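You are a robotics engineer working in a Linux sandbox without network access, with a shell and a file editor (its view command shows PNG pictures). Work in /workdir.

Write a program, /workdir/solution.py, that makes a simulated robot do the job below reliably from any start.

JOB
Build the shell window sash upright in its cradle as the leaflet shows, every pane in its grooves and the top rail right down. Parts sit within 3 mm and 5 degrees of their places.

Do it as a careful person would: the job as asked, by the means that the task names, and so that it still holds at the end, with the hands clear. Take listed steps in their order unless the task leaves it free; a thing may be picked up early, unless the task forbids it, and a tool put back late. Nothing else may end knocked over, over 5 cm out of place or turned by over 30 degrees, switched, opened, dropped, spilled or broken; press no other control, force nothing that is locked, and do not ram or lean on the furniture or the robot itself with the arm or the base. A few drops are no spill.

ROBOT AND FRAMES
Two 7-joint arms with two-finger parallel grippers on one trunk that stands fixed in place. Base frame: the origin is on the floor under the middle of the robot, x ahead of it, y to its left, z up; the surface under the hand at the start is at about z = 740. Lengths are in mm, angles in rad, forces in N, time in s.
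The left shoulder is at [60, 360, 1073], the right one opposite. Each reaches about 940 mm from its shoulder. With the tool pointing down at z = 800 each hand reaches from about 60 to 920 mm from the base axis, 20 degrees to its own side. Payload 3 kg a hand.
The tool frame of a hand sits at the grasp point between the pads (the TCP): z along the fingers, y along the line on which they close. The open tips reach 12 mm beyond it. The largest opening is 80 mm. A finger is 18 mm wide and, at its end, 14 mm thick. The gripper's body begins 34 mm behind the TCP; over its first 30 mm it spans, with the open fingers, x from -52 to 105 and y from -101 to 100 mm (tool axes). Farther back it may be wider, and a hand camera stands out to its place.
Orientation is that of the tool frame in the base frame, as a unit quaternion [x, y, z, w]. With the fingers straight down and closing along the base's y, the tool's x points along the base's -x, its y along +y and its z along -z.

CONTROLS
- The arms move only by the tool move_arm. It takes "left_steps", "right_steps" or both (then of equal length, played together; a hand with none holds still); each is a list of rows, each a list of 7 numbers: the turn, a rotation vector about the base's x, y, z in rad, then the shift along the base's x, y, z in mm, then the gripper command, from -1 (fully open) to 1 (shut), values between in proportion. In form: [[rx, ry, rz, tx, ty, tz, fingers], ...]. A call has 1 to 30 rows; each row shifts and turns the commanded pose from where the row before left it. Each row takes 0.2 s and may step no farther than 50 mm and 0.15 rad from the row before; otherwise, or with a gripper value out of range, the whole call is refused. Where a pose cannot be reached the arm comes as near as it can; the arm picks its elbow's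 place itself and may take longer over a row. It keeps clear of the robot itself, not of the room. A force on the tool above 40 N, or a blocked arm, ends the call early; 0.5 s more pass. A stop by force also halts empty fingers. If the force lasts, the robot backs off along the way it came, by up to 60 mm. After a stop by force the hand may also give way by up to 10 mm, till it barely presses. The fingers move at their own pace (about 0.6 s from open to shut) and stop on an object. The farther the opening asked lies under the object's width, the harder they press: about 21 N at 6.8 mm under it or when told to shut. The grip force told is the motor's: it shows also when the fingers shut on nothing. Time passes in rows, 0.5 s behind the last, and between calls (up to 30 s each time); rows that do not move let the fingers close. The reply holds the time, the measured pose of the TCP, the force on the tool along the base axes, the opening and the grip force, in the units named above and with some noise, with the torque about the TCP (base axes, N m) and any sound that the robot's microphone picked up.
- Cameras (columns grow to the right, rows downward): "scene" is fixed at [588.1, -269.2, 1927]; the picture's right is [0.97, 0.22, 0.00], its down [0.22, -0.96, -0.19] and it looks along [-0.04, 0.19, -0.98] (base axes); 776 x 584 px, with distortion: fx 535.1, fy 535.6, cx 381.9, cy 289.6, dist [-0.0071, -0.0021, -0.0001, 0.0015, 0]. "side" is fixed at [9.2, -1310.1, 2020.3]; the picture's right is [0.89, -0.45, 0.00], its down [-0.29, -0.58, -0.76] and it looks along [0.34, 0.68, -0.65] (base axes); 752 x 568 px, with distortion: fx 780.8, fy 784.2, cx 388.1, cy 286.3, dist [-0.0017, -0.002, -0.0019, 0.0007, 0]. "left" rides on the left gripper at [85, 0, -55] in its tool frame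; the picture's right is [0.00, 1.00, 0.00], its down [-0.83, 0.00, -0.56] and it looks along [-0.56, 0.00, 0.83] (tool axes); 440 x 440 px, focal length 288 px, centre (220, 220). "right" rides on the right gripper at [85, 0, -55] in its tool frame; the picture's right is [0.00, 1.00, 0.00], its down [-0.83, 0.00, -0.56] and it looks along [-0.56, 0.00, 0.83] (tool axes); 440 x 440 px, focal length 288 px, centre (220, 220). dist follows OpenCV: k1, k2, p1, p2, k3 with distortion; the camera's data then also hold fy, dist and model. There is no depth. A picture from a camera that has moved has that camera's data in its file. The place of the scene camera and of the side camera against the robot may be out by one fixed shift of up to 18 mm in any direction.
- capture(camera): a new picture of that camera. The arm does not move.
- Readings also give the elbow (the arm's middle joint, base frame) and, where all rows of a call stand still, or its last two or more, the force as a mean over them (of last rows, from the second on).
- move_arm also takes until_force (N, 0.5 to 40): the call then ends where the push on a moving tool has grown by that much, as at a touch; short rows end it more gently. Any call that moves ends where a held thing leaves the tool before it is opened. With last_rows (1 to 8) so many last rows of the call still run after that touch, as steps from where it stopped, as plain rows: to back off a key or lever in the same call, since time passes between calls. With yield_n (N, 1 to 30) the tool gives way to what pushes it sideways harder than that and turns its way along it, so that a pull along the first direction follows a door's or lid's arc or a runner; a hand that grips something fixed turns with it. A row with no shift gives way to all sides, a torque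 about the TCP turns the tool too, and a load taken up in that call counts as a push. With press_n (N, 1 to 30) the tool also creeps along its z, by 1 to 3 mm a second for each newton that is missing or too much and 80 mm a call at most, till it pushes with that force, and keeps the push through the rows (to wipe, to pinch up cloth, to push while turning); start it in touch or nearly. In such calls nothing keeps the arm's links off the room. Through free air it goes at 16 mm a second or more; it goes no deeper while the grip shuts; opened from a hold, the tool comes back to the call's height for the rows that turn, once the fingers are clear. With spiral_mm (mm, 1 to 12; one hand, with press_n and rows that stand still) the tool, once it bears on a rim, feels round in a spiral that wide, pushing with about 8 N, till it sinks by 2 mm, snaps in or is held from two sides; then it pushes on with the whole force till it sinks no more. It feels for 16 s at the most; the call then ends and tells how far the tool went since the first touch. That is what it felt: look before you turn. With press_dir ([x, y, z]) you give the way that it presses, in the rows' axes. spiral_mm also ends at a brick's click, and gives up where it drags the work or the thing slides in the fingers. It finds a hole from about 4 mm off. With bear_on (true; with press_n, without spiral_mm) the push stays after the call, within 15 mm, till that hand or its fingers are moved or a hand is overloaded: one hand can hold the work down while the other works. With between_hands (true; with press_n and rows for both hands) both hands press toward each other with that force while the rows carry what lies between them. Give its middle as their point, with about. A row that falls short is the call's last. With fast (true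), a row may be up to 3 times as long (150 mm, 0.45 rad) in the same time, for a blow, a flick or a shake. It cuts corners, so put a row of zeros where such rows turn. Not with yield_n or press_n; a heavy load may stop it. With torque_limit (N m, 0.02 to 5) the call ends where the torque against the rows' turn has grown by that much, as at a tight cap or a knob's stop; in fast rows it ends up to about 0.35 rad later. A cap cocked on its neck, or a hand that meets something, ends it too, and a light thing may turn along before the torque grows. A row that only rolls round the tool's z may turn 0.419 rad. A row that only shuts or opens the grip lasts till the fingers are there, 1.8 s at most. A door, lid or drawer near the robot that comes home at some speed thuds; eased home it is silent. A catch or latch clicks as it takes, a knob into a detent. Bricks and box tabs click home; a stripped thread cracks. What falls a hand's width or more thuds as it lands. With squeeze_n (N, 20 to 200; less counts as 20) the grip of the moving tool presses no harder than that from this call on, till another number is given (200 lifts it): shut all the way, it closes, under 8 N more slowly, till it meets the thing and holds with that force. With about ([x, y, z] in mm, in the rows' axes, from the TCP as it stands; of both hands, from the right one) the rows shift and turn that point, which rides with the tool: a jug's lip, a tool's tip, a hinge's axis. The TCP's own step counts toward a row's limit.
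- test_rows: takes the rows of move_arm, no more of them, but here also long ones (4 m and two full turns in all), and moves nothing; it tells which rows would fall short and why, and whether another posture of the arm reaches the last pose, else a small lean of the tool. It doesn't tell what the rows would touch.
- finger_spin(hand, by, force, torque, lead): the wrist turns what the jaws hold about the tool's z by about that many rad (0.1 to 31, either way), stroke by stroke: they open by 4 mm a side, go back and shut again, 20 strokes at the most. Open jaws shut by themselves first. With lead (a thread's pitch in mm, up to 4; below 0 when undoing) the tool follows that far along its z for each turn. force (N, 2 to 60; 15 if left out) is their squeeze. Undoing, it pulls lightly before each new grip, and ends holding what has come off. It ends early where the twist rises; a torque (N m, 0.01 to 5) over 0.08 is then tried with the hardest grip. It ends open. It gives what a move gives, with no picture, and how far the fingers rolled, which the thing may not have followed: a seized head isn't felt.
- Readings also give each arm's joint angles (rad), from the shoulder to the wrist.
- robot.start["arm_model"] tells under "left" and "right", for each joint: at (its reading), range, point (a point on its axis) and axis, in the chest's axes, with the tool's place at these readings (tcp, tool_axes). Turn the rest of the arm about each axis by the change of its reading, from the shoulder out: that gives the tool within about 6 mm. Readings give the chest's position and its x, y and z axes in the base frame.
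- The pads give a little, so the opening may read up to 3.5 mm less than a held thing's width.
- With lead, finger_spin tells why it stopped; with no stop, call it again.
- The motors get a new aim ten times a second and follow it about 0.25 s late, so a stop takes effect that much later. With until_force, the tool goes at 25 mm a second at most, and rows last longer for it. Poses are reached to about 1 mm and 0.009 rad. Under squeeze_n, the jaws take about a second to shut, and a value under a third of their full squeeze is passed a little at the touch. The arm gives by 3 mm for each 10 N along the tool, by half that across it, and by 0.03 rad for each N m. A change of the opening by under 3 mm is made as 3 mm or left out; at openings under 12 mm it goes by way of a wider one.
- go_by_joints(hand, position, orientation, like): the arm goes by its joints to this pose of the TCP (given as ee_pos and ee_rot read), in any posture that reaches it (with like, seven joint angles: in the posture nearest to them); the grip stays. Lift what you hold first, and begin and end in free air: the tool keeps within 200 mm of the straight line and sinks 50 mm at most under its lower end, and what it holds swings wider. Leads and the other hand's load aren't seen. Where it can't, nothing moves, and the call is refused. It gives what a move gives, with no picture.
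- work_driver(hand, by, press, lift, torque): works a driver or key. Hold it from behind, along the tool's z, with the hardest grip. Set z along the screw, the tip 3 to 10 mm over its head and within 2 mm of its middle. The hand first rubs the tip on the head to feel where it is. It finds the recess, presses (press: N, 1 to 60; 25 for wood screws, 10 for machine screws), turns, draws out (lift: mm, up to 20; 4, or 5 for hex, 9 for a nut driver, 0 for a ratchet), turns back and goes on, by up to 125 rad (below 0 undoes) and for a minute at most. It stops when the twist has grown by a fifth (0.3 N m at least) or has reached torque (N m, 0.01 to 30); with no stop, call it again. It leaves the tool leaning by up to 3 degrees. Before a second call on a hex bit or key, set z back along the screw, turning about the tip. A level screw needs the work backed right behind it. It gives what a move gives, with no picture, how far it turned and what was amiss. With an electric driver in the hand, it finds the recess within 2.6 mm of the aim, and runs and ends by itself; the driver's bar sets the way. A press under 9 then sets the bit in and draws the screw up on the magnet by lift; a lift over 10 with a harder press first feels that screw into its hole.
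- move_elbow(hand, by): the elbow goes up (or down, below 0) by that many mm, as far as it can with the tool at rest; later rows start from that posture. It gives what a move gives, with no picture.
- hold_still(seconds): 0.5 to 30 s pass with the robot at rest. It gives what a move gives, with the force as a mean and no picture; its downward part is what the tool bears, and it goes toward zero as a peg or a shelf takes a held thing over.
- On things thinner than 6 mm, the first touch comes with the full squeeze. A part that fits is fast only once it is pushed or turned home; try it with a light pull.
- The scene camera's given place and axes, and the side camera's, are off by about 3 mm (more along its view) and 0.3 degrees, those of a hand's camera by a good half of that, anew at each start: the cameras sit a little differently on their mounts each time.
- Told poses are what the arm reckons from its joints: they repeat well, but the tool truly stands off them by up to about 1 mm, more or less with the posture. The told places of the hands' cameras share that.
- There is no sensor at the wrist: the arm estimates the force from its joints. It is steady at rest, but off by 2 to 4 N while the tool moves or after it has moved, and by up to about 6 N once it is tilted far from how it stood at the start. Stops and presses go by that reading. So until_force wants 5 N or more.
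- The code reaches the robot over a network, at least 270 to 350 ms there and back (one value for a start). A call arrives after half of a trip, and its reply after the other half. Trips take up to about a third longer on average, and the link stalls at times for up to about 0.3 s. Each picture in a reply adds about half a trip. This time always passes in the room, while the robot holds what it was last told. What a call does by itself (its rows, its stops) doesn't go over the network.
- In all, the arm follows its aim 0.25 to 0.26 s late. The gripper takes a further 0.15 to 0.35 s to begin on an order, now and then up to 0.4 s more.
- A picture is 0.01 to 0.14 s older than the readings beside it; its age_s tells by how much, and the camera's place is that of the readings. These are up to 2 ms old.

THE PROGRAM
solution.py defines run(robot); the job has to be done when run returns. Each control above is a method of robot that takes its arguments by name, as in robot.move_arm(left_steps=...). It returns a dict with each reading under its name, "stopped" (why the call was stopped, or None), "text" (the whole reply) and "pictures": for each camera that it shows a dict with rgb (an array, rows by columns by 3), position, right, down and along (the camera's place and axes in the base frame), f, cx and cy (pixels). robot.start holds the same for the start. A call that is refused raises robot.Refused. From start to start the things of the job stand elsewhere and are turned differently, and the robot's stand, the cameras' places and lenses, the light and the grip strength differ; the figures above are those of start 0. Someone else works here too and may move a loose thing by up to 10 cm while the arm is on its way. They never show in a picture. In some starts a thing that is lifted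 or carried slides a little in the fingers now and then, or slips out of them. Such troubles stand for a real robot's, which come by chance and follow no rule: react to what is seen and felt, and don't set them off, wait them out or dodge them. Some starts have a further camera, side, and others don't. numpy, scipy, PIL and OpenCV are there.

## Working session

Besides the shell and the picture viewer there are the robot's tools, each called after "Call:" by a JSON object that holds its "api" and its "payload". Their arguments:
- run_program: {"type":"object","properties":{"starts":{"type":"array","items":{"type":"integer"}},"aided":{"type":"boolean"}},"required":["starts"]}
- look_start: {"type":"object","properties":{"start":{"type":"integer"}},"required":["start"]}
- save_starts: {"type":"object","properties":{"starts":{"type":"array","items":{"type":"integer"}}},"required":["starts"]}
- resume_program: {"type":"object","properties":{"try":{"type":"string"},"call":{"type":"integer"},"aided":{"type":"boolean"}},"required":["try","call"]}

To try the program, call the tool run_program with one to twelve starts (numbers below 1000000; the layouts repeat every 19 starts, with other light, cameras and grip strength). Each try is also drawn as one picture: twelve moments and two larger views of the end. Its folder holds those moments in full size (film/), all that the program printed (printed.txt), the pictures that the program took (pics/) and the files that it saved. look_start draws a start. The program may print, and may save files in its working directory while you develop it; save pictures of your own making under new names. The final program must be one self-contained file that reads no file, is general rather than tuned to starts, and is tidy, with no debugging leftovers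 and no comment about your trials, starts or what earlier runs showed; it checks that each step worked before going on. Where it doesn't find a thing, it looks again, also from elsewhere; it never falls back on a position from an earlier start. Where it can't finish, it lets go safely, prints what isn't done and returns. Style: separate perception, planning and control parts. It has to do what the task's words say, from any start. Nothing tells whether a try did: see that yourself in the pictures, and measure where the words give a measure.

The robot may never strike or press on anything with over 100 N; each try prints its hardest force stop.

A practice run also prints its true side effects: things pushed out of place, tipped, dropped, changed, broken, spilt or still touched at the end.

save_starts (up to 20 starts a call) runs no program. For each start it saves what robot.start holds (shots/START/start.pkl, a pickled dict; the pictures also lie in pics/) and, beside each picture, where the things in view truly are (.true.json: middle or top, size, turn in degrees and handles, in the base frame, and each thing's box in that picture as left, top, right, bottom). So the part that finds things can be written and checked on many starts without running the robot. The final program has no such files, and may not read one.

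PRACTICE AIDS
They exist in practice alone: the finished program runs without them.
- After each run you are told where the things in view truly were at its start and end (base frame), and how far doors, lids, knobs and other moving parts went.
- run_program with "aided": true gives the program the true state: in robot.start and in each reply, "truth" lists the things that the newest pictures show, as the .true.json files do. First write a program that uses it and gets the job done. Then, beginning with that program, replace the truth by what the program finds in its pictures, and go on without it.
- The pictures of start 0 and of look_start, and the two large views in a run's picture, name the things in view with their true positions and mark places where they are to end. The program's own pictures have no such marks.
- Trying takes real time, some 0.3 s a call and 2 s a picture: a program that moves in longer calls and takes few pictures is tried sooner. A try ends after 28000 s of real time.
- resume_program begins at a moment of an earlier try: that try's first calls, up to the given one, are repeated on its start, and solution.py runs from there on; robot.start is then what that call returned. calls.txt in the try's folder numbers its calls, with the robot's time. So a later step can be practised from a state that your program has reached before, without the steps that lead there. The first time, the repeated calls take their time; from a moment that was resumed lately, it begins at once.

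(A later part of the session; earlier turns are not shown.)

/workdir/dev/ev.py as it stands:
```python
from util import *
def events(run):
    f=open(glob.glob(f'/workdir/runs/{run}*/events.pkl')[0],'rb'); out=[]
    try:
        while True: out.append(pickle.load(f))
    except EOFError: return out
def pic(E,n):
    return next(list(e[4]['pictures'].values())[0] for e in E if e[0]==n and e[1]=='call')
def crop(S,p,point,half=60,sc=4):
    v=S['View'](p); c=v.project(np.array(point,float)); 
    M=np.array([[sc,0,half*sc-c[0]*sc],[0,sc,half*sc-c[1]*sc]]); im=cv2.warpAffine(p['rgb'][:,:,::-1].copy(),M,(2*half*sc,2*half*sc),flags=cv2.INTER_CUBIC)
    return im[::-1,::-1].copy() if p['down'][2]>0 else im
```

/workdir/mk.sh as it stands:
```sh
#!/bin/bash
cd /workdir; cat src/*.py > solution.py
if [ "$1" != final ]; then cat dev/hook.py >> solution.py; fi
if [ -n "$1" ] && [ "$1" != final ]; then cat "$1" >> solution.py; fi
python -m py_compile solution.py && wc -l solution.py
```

```bash
cd /workdir && cat src/31_plan.py
```

```text
# =============================================================================
# Planning: the job, and ways to take a part and to put it somewhere
# =============================================================================

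LOOK_RISE = 75.0
OVERHANG = 25.0
ROLL_STROKE = 32.0
LEVEL_REACH = 400.0  # the x at which the left hand best lies level at the table's end
FLIPS = [np.diag([x, y, x * y, 1.0]) for x in SIGNS for y in SIGNS]


class Place:
    """A part's place in the cradle's frame, the level at which it enters, and how far it may slide down unheld."""

    def __init__(self, name, kind, pose, mouth, slide):
        self.name, self.kind, self.pose, self.slide = name, kind, pose, slide
        outline = apply(pose, SHAPES[kind].corners)
        self.entry = mouth - outline[:, 2].min()
        self.rise = self.entry + 14.0 + 0.05 * np.ptp(outline[:, 0])
        self.play = {"pane": 5.0, "bar": 2.5}.get(kind, 1.8)
        self.flips = [flip for flip in FLIPS if kind != "stile" or flip[2, 2] > 0]

    def path(self, lift, attempt):
        """The part's poses on its way in, in the cradle's frame; each attempt aims a little differently."""
        along, across = ((0, 0), (0, 0), (1.2, 0), (-1.2, 0), (0, 1.5), (0, -1.5), (2.4, 0), (-2.4, 0))[attempt % 8]
        stations = [(0, self.rise - 4, 0), (0, lift or -1.5, 0)]
        if self.kind == "bar":
            # A bar has no lead-in: one end dips past its shoulder and nudges that upright, then the other follows.
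            side, level = SIGNS[(attempt + 1) % 2], SHOULDER + SHAPES["bar"].high[2]
            dipped, nudged = (-0.7 * side, level - 1.5, 8 * side), (1.7 * side, level - 1.5, 8 * side)
            stations = [(dipped[0], self.rise - 4, 8 * side), dipped, dipped, nudged, nudged,
                        (nudged[0], level - 8, 3 * side), (0, max(level - 12, lift), 0), (0, lift, 0)]
        centre = self.pose[:3, 3] + (along, across, 0)
        return [moved_to(turn(y=deg(dip)) @ self.pose, *(centre + (x, 0, z))) for x, z, dip in stations]


def leaflet_steps():
    cheeks, rail_top = 35.0, 43.0
    middle = rail_top + SHOULDER
    tips = middle + UPRIGHT_HALF
    openings = list(enumerate((114.0, 38.0, -38.0, -114.0), 1))

    def standing(x):
        """An upright's pose, with a groove toward the middle."""
        return shift(x, 0, middle) @ turn(y=-np.pi / 2 if x > 0 else np.pi / 2)

    return [
        [Place("bottom rail", "rail", shift(z=rail_top - RAIL_HALF[2]), cheeks, 4.0)],
        [Place(f"stile {k}", "stile", standing(x), rail_top, 12.0) for k, x in ((1, 157.0), (2, -157.0))],
        [Place(f"mullion {k}", "mullion", standing(x), rail_top, 14.0) for k, x in ((1, 76.0), (2, 0.0), (3, -76.0))],
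        [Place(f"lower pane {k}", "pane", shift(x, 0, middle - 36.7), tips, 80.0) for k, x in openings],
        [Place(f"short bar {k}", "bar", shift(x, 0, middle), tips, 61.0) for k, x in openings],
        [Place(f"upper pane {k}", "pane", shift(x, 0, middle + 36.7), tips, 24.0) for k, x in openings],
        [Place("top rail", "rail", shift(z=middle + SHOULDER + RAIL_HALF[2]), tips, 12.0)],
    ]


class World:
    """The fixtures, the loose parts, the parts built in by their places, and the table's left end once it is known."""

    def __init__(self, fixtures, loose=(), built=(), end=np.inf):
        self.fixtures, self.loose, self.built, self.end = fixtures, list(loose), dict(built), end
        self.cradle, self.rack = fixtures["cradle"], fixtures["rack"]
        self.wall = fixtures["leaflet"].centre[0] + 205
        self.lane = self.cradle.centre[0] - 150

    def things(self, but=()):
        return [thing for thing in [*self.fixtures.values(), *self.loose, *self.built.values()] if thing not in but]

    def goal(self, place):
        return self.cradle.pose @ place.pose

    def on_bench(self, part):
        """Whether a part lies well within the part of the table that is this job's."""
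        low = apply(part.pose, part.shape.corners).min(0) - self.cradle.centre
        return low[0] > -280 and low[1] > -560

    @property
    def panes(self):
        """The panes in the rack."""
        return [part for part in self.loose if part.racked]

    @property
    def slots(self):
        """The places in the rack that hold a pane."""
        return [inverse(self.rack.pose) @ pane.pose for pane in self.panes]

    def move_rack(self, pose):
        step = spot_of(pose) @ inverse(self.rack.pose)
        for thing in [self.rack] + self.panes:
            thing.pose = step @ thing.pose

    def settle(self):
        """Evens out the poses of the parts as they were seen: fallen panes face out, flat wood rests on the table."""
        for part in self.loose:
            if part.fallen:
                part.pose = facing_out(part.pose)
            elif part.kind != "pane" and part.lies_flat:
                part.pose = part.flat

    def later(self, places, loose):
        """The world once these places are filled as well, with these parts still loose."""
        more = {place: Thing(place.kind, self.goal(place)) for place in places}
        return World(self.fixtures, loose, {**self.built, **more}, self.end)

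    def changed(self, part, *others):
        """The world without this loose part, and with the others."""
        rest = [thing for thing in self.loose if thing is not part]
        return World(self.fixtures, rest + list(others), self.built, self.end)

    def room(self, but=()):
        return Room(self.things(but), self.wall, self.end)


def cheapest_first(options):
    return sorted(options, key=lambda option: option[0])


def grips(part, aside):
    """(cost, tool pose) of the grips on a part: those for building it in, or any for setting it aside."""
    tilts = [(abs(tilt) / 5, tilt) for tilt in (0, 10, -10, 20, -20, 30, -30, 40, -40)]
    if part.kind == "pane":
        # Where it lies flat, the lower finger is to lift it a little as it closes.
        edge = raised(part.pose, 1.5 * abs(part.pose[2, 1])) @ shift(z=PANE_HALF - 6)
        return [(cost, edge @ tool_pose((0, 0, 0), end, deg(tilt))) for cost, tilt in tilts[:7] for end in (0, np.pi)]
    floor, found = part.floor, []
    top = apply(inverse(floor) @ part.pose, part.shape.corners)[:, 2].max()
    if part.kind == "rail":
        options = [(cost + abs(x) / 8 + extra, x, top - depth, tilt, 0) for cost, tilt in tilts[:7]
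                   for x in (0, 20, -20, 38, -38) for extra, depth in ((0, 11), (4, -3))]
    elif part.kind == "bar" and aside:
        options = [(cost + 4 * across, 0, 0, tilt, across) for cost, tilt in tilts for across in (0, 1)]
    elif part.kind == "bar":
        options = [(0, 0, 0, 0, 0)]
    elif aside:
        options = [(cost + abs(x) / 20, x, top - 10, tilt, 0) for cost, tilt in tilts for x in (0, 30, -30, 55, -55)]
    else:
        options = [(abs(tilt - 45) / 3 + abs(x - 59) / 4, x, 0, tilt, 0)
                   for tilt in (33, 39, 45, 48) for x in (55, 59, 63)]
    for (cost, x, height, tilt, across), end in itertools.product(options, (0, np.pi)):
        tool = turn(z=end + across * np.pi / 2) @ tool_pose((x, 0, 0), 0, deg(tilt))
        tool = raised(tool, max(height, 2.2 - apply(tool, hand_shape(40).corners)[:, 2].min()))
        if apply(tool, fingers_shape(40).corners)[:, 2].min() < top - 8:
            found.append((cost, floor @ tool))
    return found


def touches(points, ahead=np.zeros(3)):
    """The tool poses, cheapest first, that set the shut fingertips down on one of the (cost, point): with their
    middle or, if a direction is given, with their hind end."""
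    tilts, options = [0] + [sign * tilt for tilt in (15, 25, 35, 45, 62) for sign in SIGNS], []
    for tilt, roll, yaw in itertools.product(tilts, (0, 12, -12, 22, -22), range(0, 360, 15)):
        tool = tool_pose((0, 0, 0), deg(yaw), deg(tilt)) @ turn(x=deg(roll))
        tips = apply(tool, fingers_shape(0).corners)
        sole = tips[tips[:, 2] < tips[:, 2].min() + 0.5]
        contact = sole.mean(0) + ahead * ((sole - sole.mean(0)) @ ahead).min()
        cost = (abs(tilt) + 1.5 * abs(roll)) / 10
        options += [(cost + extra, shift(*(point - contact)) @ tool) for extra, point in points]
    return [tool for _, tool in cheapest_first(options)]


class Course:
    """The effort of dragging a pane from any spot to the table's end, round the things in the way."""

    CELL = 10.0

    def __init__(self, world, pane):
        self.start, self.goal = pane.centre[:2], np.array([LEVEL_REACH, world.end + OVERHANG - PANE_HALF])
        self.low = world.cradle.centre[:2] - (350, 540)
        xs, ys = np.arange(self.low[0], world.wall - 60, self.CELL), np.arange(self.low[1], world.end - 60, self.CELL)
        self.spots = np.stack(np.meshgrid(xs, ys, indexing="ij"), -1)
        points = np.vstack([apply(thing.pose, thing.shape.skin) for thing in world.things([pane])])
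        low, tall = (cKDTree(points[points[:, 2] > level, :2]).query(self.spots)[0]
                     for level in (pane.floor[2, 3] + 6, TABLE + 60))
        behind, beside = np.moveaxis(self.spots - world.cradle.centre[:2], 2, 0)
        out_of_reach = (behind > 0) & (np.abs(beside) < 15)
        self.effort = 1.0 + 2 * (tall < 110) + 5 * (low < 56) + 20 * (low < 38) + 100 * ((low < 20) | out_of_reach)
        self.rest = np.full(self.effort.shape, 1e6)
        self.rest[self.cells(self.goal)] = 0.0
        for kernel in [cv2.getStructuringElement(form, (3, 3)) for form in (cv2.MORPH_CROSS, cv2.MORPH_RECT)] * 200:
            self.rest = np.minimum(self.rest, cv2.erode(self.rest, kernel) + self.effort)
        self.total = self.rest[self.cells(self.start)]

    def cells(self, spots):
        cells = np.rint((spots - self.low) / self.CELL).astype(int)
        return tuple(np.clip(cells, 0, np.subtract(self.effort.shape, 1)).T)

    def stages(self):
        """Spots to which a straight drag leads on: first where that is about the easiest way, the goal foremost."""
        start, goal, here, spots = self.start, self.goal, self.total, self.spots[::3, ::3].reshape(-1, 2)
        spots = spots[(norm(spots - start, axis=1) < 400) & (self.rest[self.cells(spots)] < here - 3)]
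        stages = []
        for spot in [goal] * int(norm(goal - start) < 220) + list(spots):
            path = np.linspace(start, spot, int(np.abs(spot - start).max() / self.CELL) + 1)[1:]
            efforts, rest = self.effort[self.cells(path)], self.rest[self.cells(spot)]
            detour = (efforts.sum() - 6) / (here - rest + 1e-6)
            if detour < 1.2 or detour < 3 and efforts.max() <= max(self.effort[self.cells(start)], 15):
                stages.append((detour >= 1.2, rest, len(stages), spot))
        return [stage[-1] for stage in sorted(stages)]


def slid(part, move, share=1.0):
    """The step that makes a share of a move over the table: x, y, and a spin about the part's middle."""
    x, y, spin = share * np.array(move)
    return shift(x, y) @ shift(*part.centre) @ turn(z=spin) @ shift(*-part.centre)


class Way:
    """How a hand takes a part, and where it lets go of it."""

    def __init__(self, part, side, take, drags=False):
        self.part, self.side, self.take, self.drags = part, side, take, drags
        self.sidelong = part.fallen and not drags
        self.in_hand = inverse(take) @ part.pose
        self.width = np.ptp(apply(self.in_hand, part.shape.corners)[:, 1])
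        self.opening = self.place = self.goal = self.hover = self.put = None
        self.cost = self.lift = 0.0

    def before(self, by):
        """The tool's pose as it comes to the part: from above, or along the face of a fallen pane."""
        return self.take @ shift(z=-by) if self.sidelong else raised(self.take, by)


class Planner:
    """Chooses hands, grips and free spots."""

    def __init__(self, arms):
        self.arms = arms
        self.past_other = {other_side(side): Room([], np.inf, -np.inf, (arm, arm.posture(arm.rest)))
                           for side, arm in arms.items()}
        self.failed = []

    def doubt(self, way):
        """The cost of a way for being like those that went wrong; it is not tried a third time."""
        misses = [difference(way.take, other.take) for other in self.failed if other.side == way.side]
        count = sum(norm(miss[:3]) < 15 and norm(miss[3:]) < 0.15 for miss in misses)
        return 5.0 * count if count < 2 else np.inf

    def strain(self, side, poses, room):
        """The cost of bringing an arm to these poses: infinite where it can't get there with the other at rest."""
        arm, past_other, cost = self.arms[side], self.past_other[side], 0.0
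        for pose in poses:
            joints = arm.posture(pose)
            if (joints is None or any(one.arm_gap(arm.balls(joints)) < 12 for one in (room, past_other))
                    or past_other.gap(hand_shape(80), pose) < 22):
                return np.inf
            cost = max(cost, 12 * (0.3 - arm.slack(joints)) + max(0.0, 1.2 - joints[3]))
        return cost

    @staticmethod
    def crowding(gap):
        return np.inf if gap < 3 else 1.5 * max(0.0, 7 - gap)

    def taking(self, way, room):
        """The cost of taking the part this way; sets the opening."""
        cost = self.strain(way.side, [way.take, way.before(LOOK_RISE)], room)
        if cost == np.inf:
            return cost
        options = []
        for extra, spare in ((0, 26), (2, 14)):
            opening = round(min(way.width + spare, 80))
            gap = min(room.gap(hand_shape(opening), way.before(by)) for by in (0, 15, 35, 55, LOOK_RISE))
            options.append((extra + self.crowding(gap), opening))
        extra, way.opening = min(options)
        return cost + extra

    @staticmethod
    def least_lift(way, tool, slide, room):
        """How far above this tool pose the hand has to let go, to stay clear; None if that is more than the slide."""
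        hand = hand_shape(round(min(way.width + 12, 80)))
        lifts = np.arange(max(0.0, slide - 34), slide + 1, 2)
        return next((by for by in lifts if room.gap(hand, raised(tool, by)) >= 3), None)

    def putting(self, way, goals, rise, slide, room):
        """The cost of bringing the part to the best of the goals; sets where the hand lets go."""
        best, hand = np.inf, hand_shape(round(min(way.width + 12, 80)))
        for goal in goals:
            tool = goal @ inverse(way.in_hand)
            if tool[2, 2] > -0.5 or self.arms[way.side].posture(raised(tool, rise)) is None:
                continue
            lift = self.least_lift(way, tool, slide, room)
            if lift is None:
                continue
            put = raised(tool, lift)
            cost = self.strain(way.side, [put, raised(tool, rise), raised(put, 70)], room) + lift / 4
            cost += self.crowding(min(room.gap(hand, raised(put, by)) for by in (8 if lift else 0, 15, 30, 50)))
            cost += 0.5 * abs(wrap(yaw_of(put) - yaw_of(way.take)))
            if cost < best:
                best, way.goal, way.hover, way.put, way.lift = cost, goal, raised(tool, rise), put, lift
        return best

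    def laying(self, way, pose, room):
        """The cost of laying the part down at the pose, either way round.  A bar that was on its side can't be
        turned all the way; it is set on its edge, and sinks flat."""
        if way.part.kind == "bar" and way.part.on_its_side:
            goals = [way.part.shape.laid(spot_of(pose), sign * deg(28)) @ flip for sign in SIGNS for flip in FLIPS]
            return self.putting(way, goals, 45.0, 8.0, room)
        return self.putting(way, [pose, spot_of(pose) @ HALF_TURN @ inverse(spot_of(pose)) @ pose], 45.0, 0.0, room)

    def passable(self, way):
        """Whether the joints let the arm go from its rest to the part, and on with it."""
        arm = self.arms[way.side]
        joints = arm.passage(arm.posture(arm.rest), arm.rest, way.before(LOOK_RISE), way.take)
        return joints is not None and (way.put is None or arm.passage(joints, way.take, way.hover, way.put) is not None)

    def best_way(self, world, parts, aside, putting):
        """The cheapest way to take one of the parts and put it as putting(way, room) says; None if there is none."""
        room, best = world.room(), None
        rooms = {part: world.room([part]) for part in parts}
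        options = [(cost, part, take) for part in parts for cost, take in grips(part, aside)]
        for (cost, part, take), side in itertools.product(cheapest_first(options), SIDES):
            if best and cost >= best.cost - best.lift / 4 - 1.5:
                break
            way = Way(part, side, take)
            way.cost = cost + self.doubt(way) + self.taking(way, room)
            if way.cost < (best.cost if best else np.inf):
                way.cost += putting(way, rooms[part])
                best = way if way.cost < (best.cost if best else np.inf) and self.passable(way) else best
        return best

    def into(self, world, parts, place):
        """A way to build one of the parts in at the place."""
        goals = [world.goal(place) @ flip for flip in place.flips]
        way = self.best_way(world, parts, False,
                            lambda one, room: self.putting(one, goals, place.rise, place.slide - 2, room))
        if way:
            way.place = place
        return way

    def off_table(self, world, part):
        """A way to take the part at all."""
        return self.best_way(world, [part], True, lambda way, room: 0.0)

    @staticmethod
    def free_spots(world, part):
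        """Poses on the bare table, in front of the sash and to its right, at which the part could lie."""
        x, y = world.cradle.centre[:2]
        wishes = {"rail": (x - 175, y), "bar": (x - 140, y), "pane": (x - 175, y + 200)}
        wish = wishes.get(part.kind, (min(x - 70, 530), y - 350))
        to_be_turned = part.kind == "pane" or part.kind == "bar" and part.on_its_side
        resting = part.shape.laid(np.eye(4), 0 if to_be_turned else roll_of(part.flat))
        room, spots = world.room([part]), []
        for dx, dy, angle in itertools.product(range(-245, 150, 35), range(-490, 300, 35), (90, 0, 45, 135)):
            pose = shift(x + dx, y + dy, TABLE) @ turn(z=deg(angle)) @ resting
            if world.on_bench(Thing(part.kind, pose)):
                spots.append((norm(pose[:2, 3] - wish) + 25 * (angle != 90) + 60 * ((dx + dy) % 2), len(spots), pose))
        return (pose for _, _, pose in sorted(spots) if room.gap(part.shape, pose, table=False) > 32)

    def aside(self, world, part, suits):
        """A way to lay the part on a free spot that suits(part as it would lie there)."""
        if self.off_table(world, part) is None:
            return None
        for pose in itertools.islice(self.free_spots(world, part), 240):
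            if suits(Thing(part.kind, pose)):
                way = self.best_way(world, [part], True, lambda one, room: self.laying(one, pose, room))
                if way:
                    return way
        return None

    def footholds(self, tools, room):
        """(side, tool pose) for those of the poses, each unlike the others, that the shut fingertips can get to."""
        found = []
        for tool, side in itertools.product(tools, SIDES):
            if (all(one != side or norm(other[:3, :3] - tool[:3, :3]) > 0.55 for one, other in found)
                    and all(room.gap(hand_shape(0), raised(tool, by)) >= 5 for by in (0, 30, LOOK_RISE))
                    and self.strain(side, [raised(tool, -4), raised(tool, LOOK_RISE)], room) < 3.5):
                found.append((side, tool))
        return found

    def dragging(self, world, part, tools, moves):
        """A way to draw the part along by the first of the moves that can be made from one of the tool poses."""
        room = world.room([part])
        footholds = self.footholds(tools, room)
        for move in moves if footholds else ():
            steps = [slid(part, move, share) for share in np.linspace(1, 0, int(norm(move) / 12) + 4)[:-1]]
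            for side, tool in footholds:
                poses = [raised(steps[0] @ tool, LOOK_RISE)] + [step @ tool for step in steps]
                clear = all(room.gap(hand_shape(0), pose) >= 4.5 for pose in poses)
                if clear and self.strain(side, poses[:1] + poses[1::3], room) < 4:
                    way = Way(part, side, tool, drags=True)
                    way.opening, way.goal, way.hover, way.put = 30, steps[0] @ part.flat, *poses[:2]
                    if self.passable(way) and not self.doubt(way):
                        return way
        return None

    def into_reach(self, world, part):
        """A way to drag a wooden part to where it can be taken."""
        room, half = world.room([part]), part.shape.high[0]
        least = min(room.gap(part.shape, part.pose, table=False) - 1, 6.0)

        def suits(move):
            poses = [slid(part, move, share) @ part.pose for share in np.linspace(0, 1, 12)[1:]]
            moved = Thing(part.kind, poses[-1])
            clear = world.on_bench(moved) and all(room.gap(part.shape, pose, table=False) > least for pose in poses)
            after = clear and self.off_table(world.changed(part, moved), moved)
            return after and after.cost < 9

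        offsets = (0, -0.3 * half, 0.3 * half, -0.6 * half, 0.6 * half) if half > 50 else (0, -14, 14)
        points = [(3 * abs(x) / half, 2 * part.centre - apply(part.floor, (-x, 0, 0))) for x in offsets]
        angles = deg([180, 200, 160, 225, 135, 250, 110, 270, 90, 315, 45, 0])
        moves = [(by * np.cos(angle), by * np.sin(angle), 0) for by in (40, 70, 100, 135) for angle in angles]
        return self.dragging(world, part, touches(points), filter(suits, moves))

    def rolling(self, world, rail):
        """A way to roll a rail over by a quarter turn, by drawing an upper edge of it outward."""
        floor, room, (_, y, z) = rail.floor, world.room([rail]), RAIL_HALF
        for sign in sorted(SIGNS, key=lambda one: abs(apply(floor, (0, one * z, 0))[0] - world.lane + 40)):
            rolled, ahead = Thing("rail", rail.shape.laid(floor @ shift(y=sign * (y + z)), 0)), sign * floor[:3, 1]
            if world.on_bench(rolled) and room.gap(rolled.shape, rolled.pose, table=False) > 8:
                points = [(abs(x) / 40, apply(floor, (x, sign * (z - 6), 2 * y))) for x in (0, 50, -50, 110, -110)]
                way = self.dragging(world, rail, touches(points, ahead), [(*(ROLL_STROKE * ahead[:2]), 0)])
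                if way:
                    return way
        return None

    def righting(self, world, rail):
        """A move toward getting a rail off its side: it is rolled, or else brought to where it can be."""
        return (self.rolling(world, rail)
                or self.aside(world, rail, lambda moved: self.rolling(world.changed(rail, moved), moved))
                or self.freeing(world, rail))

    def making_way(self, world, pane):
        """A way to lay aside a wooden part that a fallen pane would have to be dragged far round."""
        total = Course(world, pane).total
        for part in world.loose:
            least = total if part.kind == "pane" else Course(world.changed(part), pane).total
            way = total > least + 30 and self.aside(
                world, part, lambda moved: Course(world.changed(part, moved), pane).total < least + 10)
            if way:
                return way
        return None

    def to_the_end(self, world, pane):
        """A way to drag a fallen pane toward the table's end, and at last square and part way over it.
        On the rack it goes along the slots if it can, so as not to catch in them."""
        course, spin = Course(world, pane), -wrap(4 * heading(pane.pose)) / 4
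        moves = [(*(spot - course.start), spin * (spot is course.goal)) for spot in course.stages()
                 if pane.lies_flat or norm(spot - course.start) < 130]
        moves.sort(key=lambda move: pane.perched and abs(move[:2] @ world.rack.pose[:2, 1]) > 15)
        above = 8 if pane.perched else 1
        points = [(abs(x) / 6, apply(pane.pose, (x, 0, -10)) + (0, 0, above)) for x in (0, -21, 21)]
        return self.dragging(world, pane, touches(points), moves)

    def handy(self, world, part, place):
        """A way to lay the part where it can be taken easily for the place."""
        def suits(moved):
            way = self.into(world.changed(part, moved), [moved], place)
            return way is not None and self.taking(way, world.changed(part, moved).room()) < 2.5
        return self.aside(world, part, suits)

    def freeing(self, world, part):
        """A move toward getting at a part: it is dragged out, or a neighbour makes way."""
        way = self.into_reach(world, part)
        others = [other for other in world.loose if other is not part and other.kind != "pane"]
        for other in sorted(others, key=lambda one: norm(one.centre - part.centre))[:4]:
            without = world.changed(other)
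            if way is None and (self.off_table(without, part) or self.into_reach(without, part)):
                way = self.aside(world, other, lambda moved: norm(moved.centre - part.centre) > 220)
        return way

    def next_way(self, world, places):
        """The next move of a step: a part into a place, else to where it is handy, else one that frees a part."""
        parts = sorted((part for part in world.loose if part.kind == places[0].kind), key=lambda part: part.centre[0])
        fallen = [part for part in parts if part.fallen and world.end < np.inf]
        toppled = [part for part in parts if part.kind == "rail" and part.on_its_side]
        wood = [part for part in parts if part.kind != "pane" and part not in toppled]
        ways = itertools.chain(
            (self.into(world, parts, place) for place in places),
            (self.making_way(world, part) or self.to_the_end(world, part) for part in fallen),
            (self.handy(world, part, places[0]) for part in wood),
            (self.freeing(world, part) for part in wood),
            (self.righting(world, part) for part in toppled))
        return next(filter(None, ways), None)

    def clearing(self, world, steps):
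        """A move, if one is needed, that gets a part away from where the sash would shut it in."""
        for index, places in reversed(list(enumerate(steps))):
            kinds = {step[0].kind for step in steps[index:]}
            standing = [place for step in steps[:index] for place in step] + places[:-1]
            for part in world.loose:
                if part.kind == places[0].kind != "pane":
                    others = [thing for thing in world.loose if thing.kind in kinds - {part.kind}]
                    later = self.off_table(world.later(standing, others + [part]), part)
                    if later is None or later.cost > 9:
                        def suits(moved):
                            way = self.off_table(world.later(standing, others + [moved]), moved)
                            return way is not None and way.cost < 1.5
                        way = self.aside(world, part, suits)
                        if way is None and later is None and not self.off_table(world, part):
                            way = self.freeing(world, part)
                        if way:
                            return way
        return None

    def pressing(self, world, part, point, depth):
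        """A side and a tool pose with which the shut fingertips can push a point of a built part down, or None."""
        room = world.room([part])
        for tool, side in itertools.product(touches([(0, point)]), SIDES[::1 if point[1] > 0 else -1]):
            poses = [raised(tool, by) for by in np.arange(-depth, 90, 10)]
            if all(room.gap(hand_shape(0), pose) >= 4 for pose in poses) and self.strain(side, poses[::3], room) < 2:
                return side, tool
        return None


def viewpoint(target, distance, yaw, slope):
    """The tool pose whose camera looks at the target, along the yaw and by the slope off the vertical."""
    camera = tool_pose((0, 0, 0), yaw, np.arctan2(0.5607, 0.828) - slope) @ CAMERA_IN_TOOL
    camera[:3, 3] = target - distance * camera[:3, 2]
    return camera @ inverse(CAMERA_IN_TOOL)
```

```bash
cd /workdir && cat src/42_job.py
```

```text
# =============================================================================
# Control: the job
# =============================================================================

class Builder:
    """Works through the leaflet's steps."""

    def __init__(self, robot):
        self.hands = Hands(robot)
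        self.lookout = Lookout(self.hands)
        self.planner = Planner({hand.side: hand.arm for hand in self.hands})
        self.steps = leaflet_steps()
        self.standing_high = []
        self.misses = collections.Counter()

    @property
    def world(self):
        return self.hands.world

    # ---- loose parts ----

    def approach(self, way):
        """Brings the hand to the part and, unless the camera is then edge on to it, looks at it again."""
        hand, part = self.hands[way.side], way.part
        if hand.drift > 0.6:
            self.hands.park(hand)
        hand.opening = way.opening
        self.hands.travel(hand, way.before(LOOK_RISE), way.take)
        if not way.sidelong and not self.lookout.find_again(hand, part):
            raise Setback(f"a {part.kind} was not where it had been")
        way.take = part.pose @ inverse(way.in_hand)

    def take(self, way):
        hand, part = self.hands[way.side], way.part
        self.approach(way)
        hand.go(way.before(32))
        trouble = "the fingers met something on the way to"
        if hand.touch(way.take, 9) < 2.5:
            hand.set_fingers(0)
            trouble = None if hand.width > 0.35 and -3.6 < hand.width - way.width < 2 else "the fingers closed amiss at"
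        if trouble:
            self.misses[part] += 1
            if part.racked and self.misses[part] > 1 and hand.width <= 0.35:
                self.world.loose.remove(part)
            hand.set_fingers(max(way.opening, min(hand.width + 10, 80)))
            hand.go(way.before(LOOK_RISE))
            raise Setback(f"{trouble} a {part.kind}")
        hand.part, hand.in_hand = part, way.in_hand
        self.world.loose.remove(part)

    def release(self, hand):
        hand.part = None
        hand.set_fingers(min(hand.width + 12, 80))
        hand.go(raised(hand.aim, 70), 35.0)

    def lay_down(self, way):
        """Sets the part down.  A pane then falls over, and has to be looked for."""
        hand, part = self.hands[way.side], way.part
        self.hands.travel(hand, way.hover, way.put)
        hand.touch(raised(way.put, -0.5), 8)
        part.pose = Thing(part.kind, way.goal).flat
        self.world.loose += [part] * (part.kind != "pane")
        self.release(hand)

    def drag(self, way):
        """Draws a part along with the shut fingertips, lightly if what it lies on might come along.  Only a pane
        that lies flat is sure to slide; anything else may tip or roll, and has to be found anew."""
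        hand, part = self.hands[way.side], way.part
        self.approach(way)
        hand.set_fingers(0)
        hand.go(raised(way.take, 25))
        hand.touch(raised(way.take, -10 if part.perched else -3), 7)
        height = (hand.pose - way.take)[2, 3]
        landed = height < (5 if part.lies_flat and part.kind != "pane" else 15)
        if landed:
            hand.wipe(way.put, 5 if part.perched else 10)
        if part.kind == "pane" and part.lies_flat and height < 5:
            part.pose = way.goal
        else:
            self.world.loose.remove(part)
        hand.go(raised(hand.aim, LOOK_RISE))
        if not landed:
            raise Setback(f"the fingers met something on the way to a {part.kind}")
        self.lookout.search(way.goal[:3, 3])

    # ---- building ----

    def build_in(self, way):
        hand, place, world = self.hands[way.side], way.place, self.world
        flip = inverse(world.goal(place)) @ way.goal
        self.hands.travel(hand, way.hover, way.put)
        for attempt in range(8):
            in_hand = self.lookout.locate_held(hand, place, attempt)
            if in_hand is None:
                continue
            seat = world.goal(place) @ flip @ inverse(in_hand)
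            lift = self.planner.least_lift(way, seat, place.slide, world.room())
            if lift is None:
                hand.go(raised(hand.aim, 30))
                raise Setback(f"the {place.name} lies badly in the hand")
            hand.feel([world.cradle.pose @ pose @ flip @ inverse(in_hand) for pose in place.path(lift, attempt)], 12)
            if hand.pose[2, 3] - seat[2, 3] < place.slide + 1:
                world.built[place] = Thing(place.kind, world.goal(place))
                self.release(hand)
                if self.seat(place, self.hands.other(hand)):
                    return
                way.part.pose = world.goal(place)
                raise Setback(f"the {place.name} is not in its place")
            hand.go(moved_to(hand.aim, z=seat[2, 3] + place.rise), 10.0)
        self.misses[place] += 1
        raise Setback(f"the {place.name} did not go in")

    def seat(self, place, watcher):
        """Checks that a part is right down, and presses it if it is not.  Where no finger gets at it,
        the parts that follow push it down.  Tells whether the part is there at all."""
        height = self.lookout.height(watcher, place)
        for _ in range(3):
            hand = height is not None and height >= place.play and self.press(place, height)
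            if hand:
                height = self.lookout.height(self.hands.other(hand), place)
            else:
                break
        if height is None:
            del self.world.built[place]
            return False
        self.standing_high = [place] * int(height > place.play + 1)
        return True

    def press(self, place, height):
        """Presses a built part down with the shut fingertips.  Returns the hand that did it, if one could."""
        part, hand = self.world.built[place], None
        for along, forward in {"rail": [(114, 0), (-114, 0), (38, 0)], "bar": [(0, 6)]}.get(place.kind, [(0, 0)]):
            point = moved_to(self.world.cradle.pose @ shift(along, forward) @ place.pose, z=part.top + height)[:3, 3]
            found = self.planner.pressing(self.world, part, point, height + 3)
            if found:
                hand, tool = self.hands[found[0]], found[1]
                hand.opening = 0.0
                self.hands.travel(hand, raised(tool, 80), raised(tool, -height))
                hand.go(raised(tool, 15))
                hand.touch(raised(tool, -height - 7), 7 if place.kind == "pane" else 20)
                hand.go(raised(tool, 80))
        return hand

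    # ---- the order of things ----

    def attempt(self, way):
        """Makes one move of the job; if it goes wrong, frees the hand and finds out how things lie."""
        try:
            if way.drags:
                self.drag(way)
            else:
                self.take(way)
                (self.build_in if way.place else self.lay_down)(way)
        except Setback as setback:
            print(setback)
            self.planner.failed.append(way)
            self.recover(way, setback)

    def recover(self, way, setback):
        hand, part = self.hands[way.side], way.part
        for attempt in range(4):
            try:
                if isinstance(setback, Slip):
                    return self.trace(way)
                if hand.part and part.kind == "pane" and attempt < 2:
                    return self.build_in(way)
                if hand.part:
                    self.put_back(way)
                return self.lookout.search(part.centre)
            except Setback as another:
                setback = another
                print(setback)
        raise Setback(f"the {part.kind} could not be dealt with")

    def trace(self, way):
        """Finds a part that has slipped.  It may lie near the hand, have dropped back into its slot, lie anywhere,
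        or have dropped into its place."""
        hand, part, world = self.hands[way.side], way.part, self.world
        point = hand.pose[:3, 3]
        views = self.lookout.look_round(point)
        if part.racked and "pane" in self.lookout.missing() and norm((point - part.centre)[:2]) < 25:
            world.loose.append(part)
            self.lookout.inspect(part)
        self.lookout.look_everywhere(views)
        if way.place and part.kind in self.lookout.missing() and norm((point - way.put[:3, 3])[:2]) < 25:
            world.built[way.place] = Thing(part.kind, world.goal(way.place))
            self.seat(way.place, self.hands.other(hand))

    def put_back(self, way):
        """Lays a held part down where it came from, or else on a free spot."""
        world, part, way.in_hand = self.world, way.part, self.hands[way.side].in_hand
        spots = itertools.islice(self.planner.free_spots(world, part), 60)
        for pose in itertools.chain([] if part.kind == "pane" else [part.pose], spots):
            if self.planner.laying(way, pose, world.room()) < np.inf:
                return self.lay_down(way)
        raise Setback(f"there is no spot on which to put the {part.kind} down")

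    def fill(self, steps):
        """Fills the places of the first of the steps."""
        places, searches, views = steps[0], 0, []
        for _ in range(4 * len(places) + 10):
            empty = [place for place in places if place not in self.world.built]
            if not empty:
                return
            if any(self.misses[place] > 3 for place in empty):
                break
            first = empty == places and places[0].kind in ("stile", "mullion")
            way = first and self.planner.clearing(self.world, steps) or self.planner.next_way(self.world, empty)
            if way:
                searches, views = 0, []
                self.attempt(way)
            elif searches < 2:
                searches += 1
                views += self.lookout.overview((FROM_ABOVE, ASLANT)[searches - 1])
                self.lookout.take_stock(views, searches == 2)
            else:
                raise Setback(f"no part can be brought to the place of the {empty[0].name}")
        raise Setback(f"there were too many setbacks at the {empty[0].name}")

    def build(self):
        self.lookout.survey()
        for index in range(len(self.steps)):
            self.fill(self.steps[index:])

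    def withdraw(self):
        """Sets down what the hands still hold, well away from the table's edges, and takes them away."""
        for hand in sorted(self.hands, key=lambda one: one.part is None) * 2:
            try:
                if hand.part:
                    inland = moved_to(hand.aim, self.world.lane - 50, self.world.cradle.centre[1])
                    hand.move(self.hands.route(hand, inland) or [])
                    hand.touch(moved_to(hand.aim, z=TABLE), 8)
                    self.release(hand)
                self.hands.park(hand)
            except Setback as setback:
                print(setback)

    def undone(self):
        empty = [place for step in self.steps for place in step if not self.world or place not in self.world.built]
        return [place.name for place in self.standing_high + empty]


def run(robot):
    builder = Builder(robot)
    try:
        builder.build()
    except Setback as setback:
        print("Giving up:", setback)
    builder.withdraw()
    print("Not done: " + ", ".join(builder.undone()) if builder.undone() else "The sash is built.")
```

```bash
cd /workdir && cat dev/resume.py && cat dev/hook.py && tail -30 solution.py | cut -c1-200
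```

```text
"""resume.py RUN N [stop]: build solution.py to go on from the state logged at call N of RUN."""
from ev import *
import base64,zlib,os
E=events(sys.argv[1]); st=[e[2] for e in E if e[1]=='state' and e[0]==int(sys.argv[2])][0]
start=E[0][2]; st['start']={k:v for k,v in start.items() if k not in('truth',)}
st['start']['pictures']={k:{**v,'rgb':v['rgb'][:8,:8]} for k,v in start['pictures'].items() if k in('left','right')}
open('/tmp/extra.py','w').write(f"_STATE=_pk.loads(_zl.decompress(_b64.b64decode({base64.b64encode(zlib.compress(pickle.dumps(st)))!r})))\n"+(f"_STOP={sys.argv[3]!r}\n" if len(sys.argv)>3 else '')+(open(sys.argv[4]).read() if len(sys.argv)>4 else ''))
os.system('/workdir/mk.sh /tmp/extra.py')


# ---- development logging ----
import pickle as _pk, time as _time, traceback as _tb, inspect as _insp, base64 as _b64, zlib as _zl
_plain_run = run
_LOG = open('log.txt', 'w'); _EV = open('events.pkl', 'wb'); _N = [0]; _T = [0.0]; _TRUTH = [None]; _W0 = _time.time(); _STATE = None; _STOP = None
np.set_printoptions(precision=1, suppress=True, linewidth=220)
def _log(*a):
    print(f'[{_N[0]} t{_T[0]:.0f}]', *a, file=_LOG, flush=True)
def _ev(*a):
    _pk.dump((_N[0],) + a, _EV); _EV.flush()
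class _Done(Exception): pass
_print = print
def print(*a, **k):
    _print(*a, **k)
    if not k: _print(f'[{_N[0]} t{_T[0]:.0f}] PRINT', *a, file=_LOG, flush=True)
class _Robot:
    def __init__(s, r):
        s.r = r; s.start = r.start; s.Refused = r.Refused
        if _STATE: s.start = {**_STATE['start'], **{k: v for k, v in r.start.items() if k != 'pictures'}}; _N[0] = _STATE['n']
        _ev('start', s.start)
    def __getattr__(s, name):
        def call(**k):
            _N[0] += 1
            try: r = getattr(s.r, name)(**k)
            except s.Refused as e: _log('REFUSED', name, e); raise
            _T[0] = r.get('time', _T[0]); _ev('call', name, k, r)
            if r.get('truth'): _TRUTH[0] = r['truth']
            extra = [l[:110] for l in r['text'].split('\n') if not l.startswith(('left_', 'right_', 'time', 'chest', 'left joints', 'right joints', 'taken', 'truth', 'hardest press')) and 'stops so far' not in l]
            if name != 'capture' and (r.get('stopped') or extra): _log(name, {a: b for a, b in k.items() if 'steps' not in a and a not in ('like', 'position', 'orientation')}, '|'.join(extra)[:300])
            return r
        return call
def _truth(kind, p):
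    near = [x for x in (_TRUTH[0] or []) if kind in x['name'] and norm(np.array(x['centre']) - p) < 25]
    return f" truth-fit {np.array(near[0]['centre']) - p}" if near else ''
_fit = fit_shape
def fit_shape(shape, guess, sigma, views, screens=(), search=True):
    f = _fit(shape, guess, sigma, views, screens, search)
    kind = next((k for k, v in SHAPES.items() if v is shape), 'sash'); who = _insp.stack(0); who = next(x.function for x in who[1:] if x.function not in ('fit_along', 'refit', 'fit_rack', '<listcomp>', '<genexpr>', 'rolled', 'fit'))
    if len(views) <= 2 and who not in ('fit_lying', 'find_rack', 'find_fixtures', 'take_stock', 'find_panes', 'find_table_end'):
        d = difference(guess, f.pose)
        _log(' fit', who, kind, f'v{len(views)} {f.support:.2f}/{f.crosswise:.2f}/{f.clarity:.2f}/{f.count}', (f.pose - guess)[:3, 3], np.degrees(guess[:3, :3] @ d[3:]), _truth(kind, f.pose[:3, 3]))
        _ev('fit', who, kind, guess, f.pose, [v.pose for v in views], f.support)
    return f
def _wrap(cls, name, before=None, after=None):
    g = getattr(cls, name)
    def f(self, *a, **k):
        if before: before(self, *a, **k)
        try: r = g(self, *a, **k)
        except Setback as e:
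            if not getattr(e, 'seen', 0): e.seen = 1; _log('SETBACK', e)
            raise
        if after: after(self, r, *a, **k)
        return r
    setattr(cls, name, f)
def _state(s):
    w = s.world
    return dict(n=_N[0], fixtures={k: t.pose for k, t in w.fixtures.items()}, loose=[(t.kind, t.pose) for t in w.loose], built=[p.name for p in w.built],
                end=w.end, hands={h.side: (h.mount, h.aim, h.opening) for h in s.hands})
def _way(s, w):
    what = w.place.name if w.place else f'{"drag" if w.drags else "aside"} {w.part.kind} to {w.goal[:3, 3]}'
    _log('==', what, w.side, 'from', w.part.centre, f'tilt {np.degrees(np.arccos(min(1, -w.take[2, 2]))):.0f} cost {w.cost:.1f} lift {w.lift} open {w.opening} cpu {_time.process_time():.0f} wall {_time.time() - _W0:.0f}')
    _ev('state', _state(s))
    if _STOP and _STOP in what: raise _Done
def _restore(s, r, robot):
    if _STATE:
        places = {p.name: p for step in s.steps for p in step}
        w = s.hands.world = World({k: Thing(k, p) for k, p in _STATE['fixtures'].items()}, [Thing(*x) for x in _STATE['loose']], end=_STATE.get('end', np.inf))
        for n in _STATE['built']: w.built[places[n]] = Thing(places[n].kind, w.goal(places[n]))
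        for h in s.hands:
            h.mount, h.aim, h.opening = _STATE['hands'][h.side]
            if h.aim is None: h.aim = h.pose
_survey = Lookout.survey
Lookout.survey = lambda s: None if _STATE else _survey(s)
def _stock(s, r, *a):
    _log('stock', ' '.join(f'{t.kind}{t.centre.round()}' + ('' if t.kind not in STOCK or t.lies_flat and t.pose[2, 2] > .9 else f'p{np.degrees(np.arcsin(t.pose[2, 0])):.0f}r{np.degrees(roll_of(t.pose)):.0f}') for t in s.world.things() if t.kind not in ('pane', 'margin', 'leaflet', 'cradle') and t not in s.world.built.values()), 'missing', s.missing())
_wrap(Builder, '__init__', None, _restore)
_wrap(Builder, 'attempt', _way)
_wrap(Builder, 'press', lambda s, p, h: _log('PRESS', p.name, h))
_wrap(Lookout, 'take_stock', None, _stock)
_wrap(Lookout, 'height', None, lambda s, r, h, p: _log(' height', p.name, r if r is None else round(r, 1)))
_wrap(Lookout, 'watch', None, lambda s, r, h, p, *a: _log(' watch', r and (r.eye, np.degrees(np.arctan2(r.pose[1, 2], r.pose[0, 2])).round())))
_wrap(Hand, 'feel', None, lambda s, r, p, f: _log(' feel', f, (s.pose - p[-1])[:3, 3], np.degrees(rotvec(s.pose @ inverse(p[-1]))), 'F', s.readings[s.side + '_ft_force']))
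_wrap(Hand, 'set_fingers', None, lambda s, r, o: o or _log(' fingers', s.width, s.readings[s.side + '_grip_force']))
def run(robot):
    try: _plain_run(_Robot(robot))
    except _Done: pass
    except Exception: _log(_tb.format_exc()); print(_tb.format_exc()[-600:])
    _log('end wall', round(_time.time() - _W0))
    what = w.place.name if w.place else f'{"drag" if w.drags else "aside"} {w.part.kind} to {w.goal[:3, 3]}'
    _log('==', what, w.side, 'from', w.part.centre, f'tilt {np.degrees(np.arccos(min(1, -w.take[2, 2]))):.0f} cost {w.cost:.1f} lift {w.lift} open {w.opening} cpu {_time.process_time():.0f} wall {_tim
    _ev('state', _state(s))
    if _STOP and _STOP in what: raise _Done
def _restore(s, r, robot):
    if _STATE:
        places = {p.name: p for step in s.steps for p in step}
        w = s.hands.world = World({k: Thing(k, p) for k, p in _STATE['fixtures'].items()}, [Thing(*x) for x in _STATE['loose']], end=_STATE.get('end', np.inf))
        for n in _STATE['built']: w.built[places[n]] = Thing(places[n].kind, w.goal(places[n]))
        for h in s.hands:
            h.mount, h.aim, h.opening = _STATE['hands'][h.side]
            if h.aim is None: h.aim = h.pose
_survey = Lookout.survey
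Lookout.survey = lambda s: None if _STATE else _survey(s)
def _stock(s, r, *a):
    _log('stock', ' '.join(f'{t.kind}{t.centre.round()}' + ('' if t.kind not in STOCK or t.lies_flat and t.pose[2, 2] > .9 else f'p{np.degrees(np.arcsin(t.pose[2, 0])):.0f}r{np.degrees(roll_of(t.pose)
_wrap(Builder, '__init__', None, _restore)
_wrap(Builder, 'attempt', _way)
_wrap(Builder, 'press', lambda s, p, h: _log('PRESS', p.name, h))
_wrap(Lookout, 'take_stock', None, _stock)
_wrap(Lookout, 'height', None, lambda s, r, h, p: _log(' height', p.name, r if r is None else round(r, 1)))
_wrap(Lookout, 'watch', None, lambda s, r, h, p, *a: _log(' watch', r and (r.eye, np.degrees(np.arctan2(r.pose[1, 2], r.pose[0, 2])).round())))
_wrap(Hand, 'feel', None, lambda s, r, p, f: _log(' feel', f, (s.pose - p[-1])[:3, 3], np.degrees(rotvec(s.pose @ inverse(p[-1]))), 'F', s.readings[s.side + '_ft_force']))
_wrap(Hand, 'set_fingers', None, lambda s, r, o: o or _log(' fingers', s.width, s.readings[s.side + '_grip_force']))
def run(robot):
    try: _plain_run(_Robot(robot))
    except _Done: pass
    except Exception: _log(_tb.format_exc()); print(_tb.format_exc()[-600:])
    _log('end wall', round(_time.time() - _W0))
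_STATE=_pk.loads(_zl.decompress(_b64.b64decode(b'eJzNV3lwFFUan5BJCJcQDxZcXIYQkslcme6eM1c3RGwgAVGOxYMKk0wnM8lkZpzpIcFKSMIdaUMMrRjULQzKFlGBUgweYEcWFRAhHmUEd0uFQnYVSYglHgjse/26ZyYnsWr/2E5X5r3v+33vfe/3vu+
```

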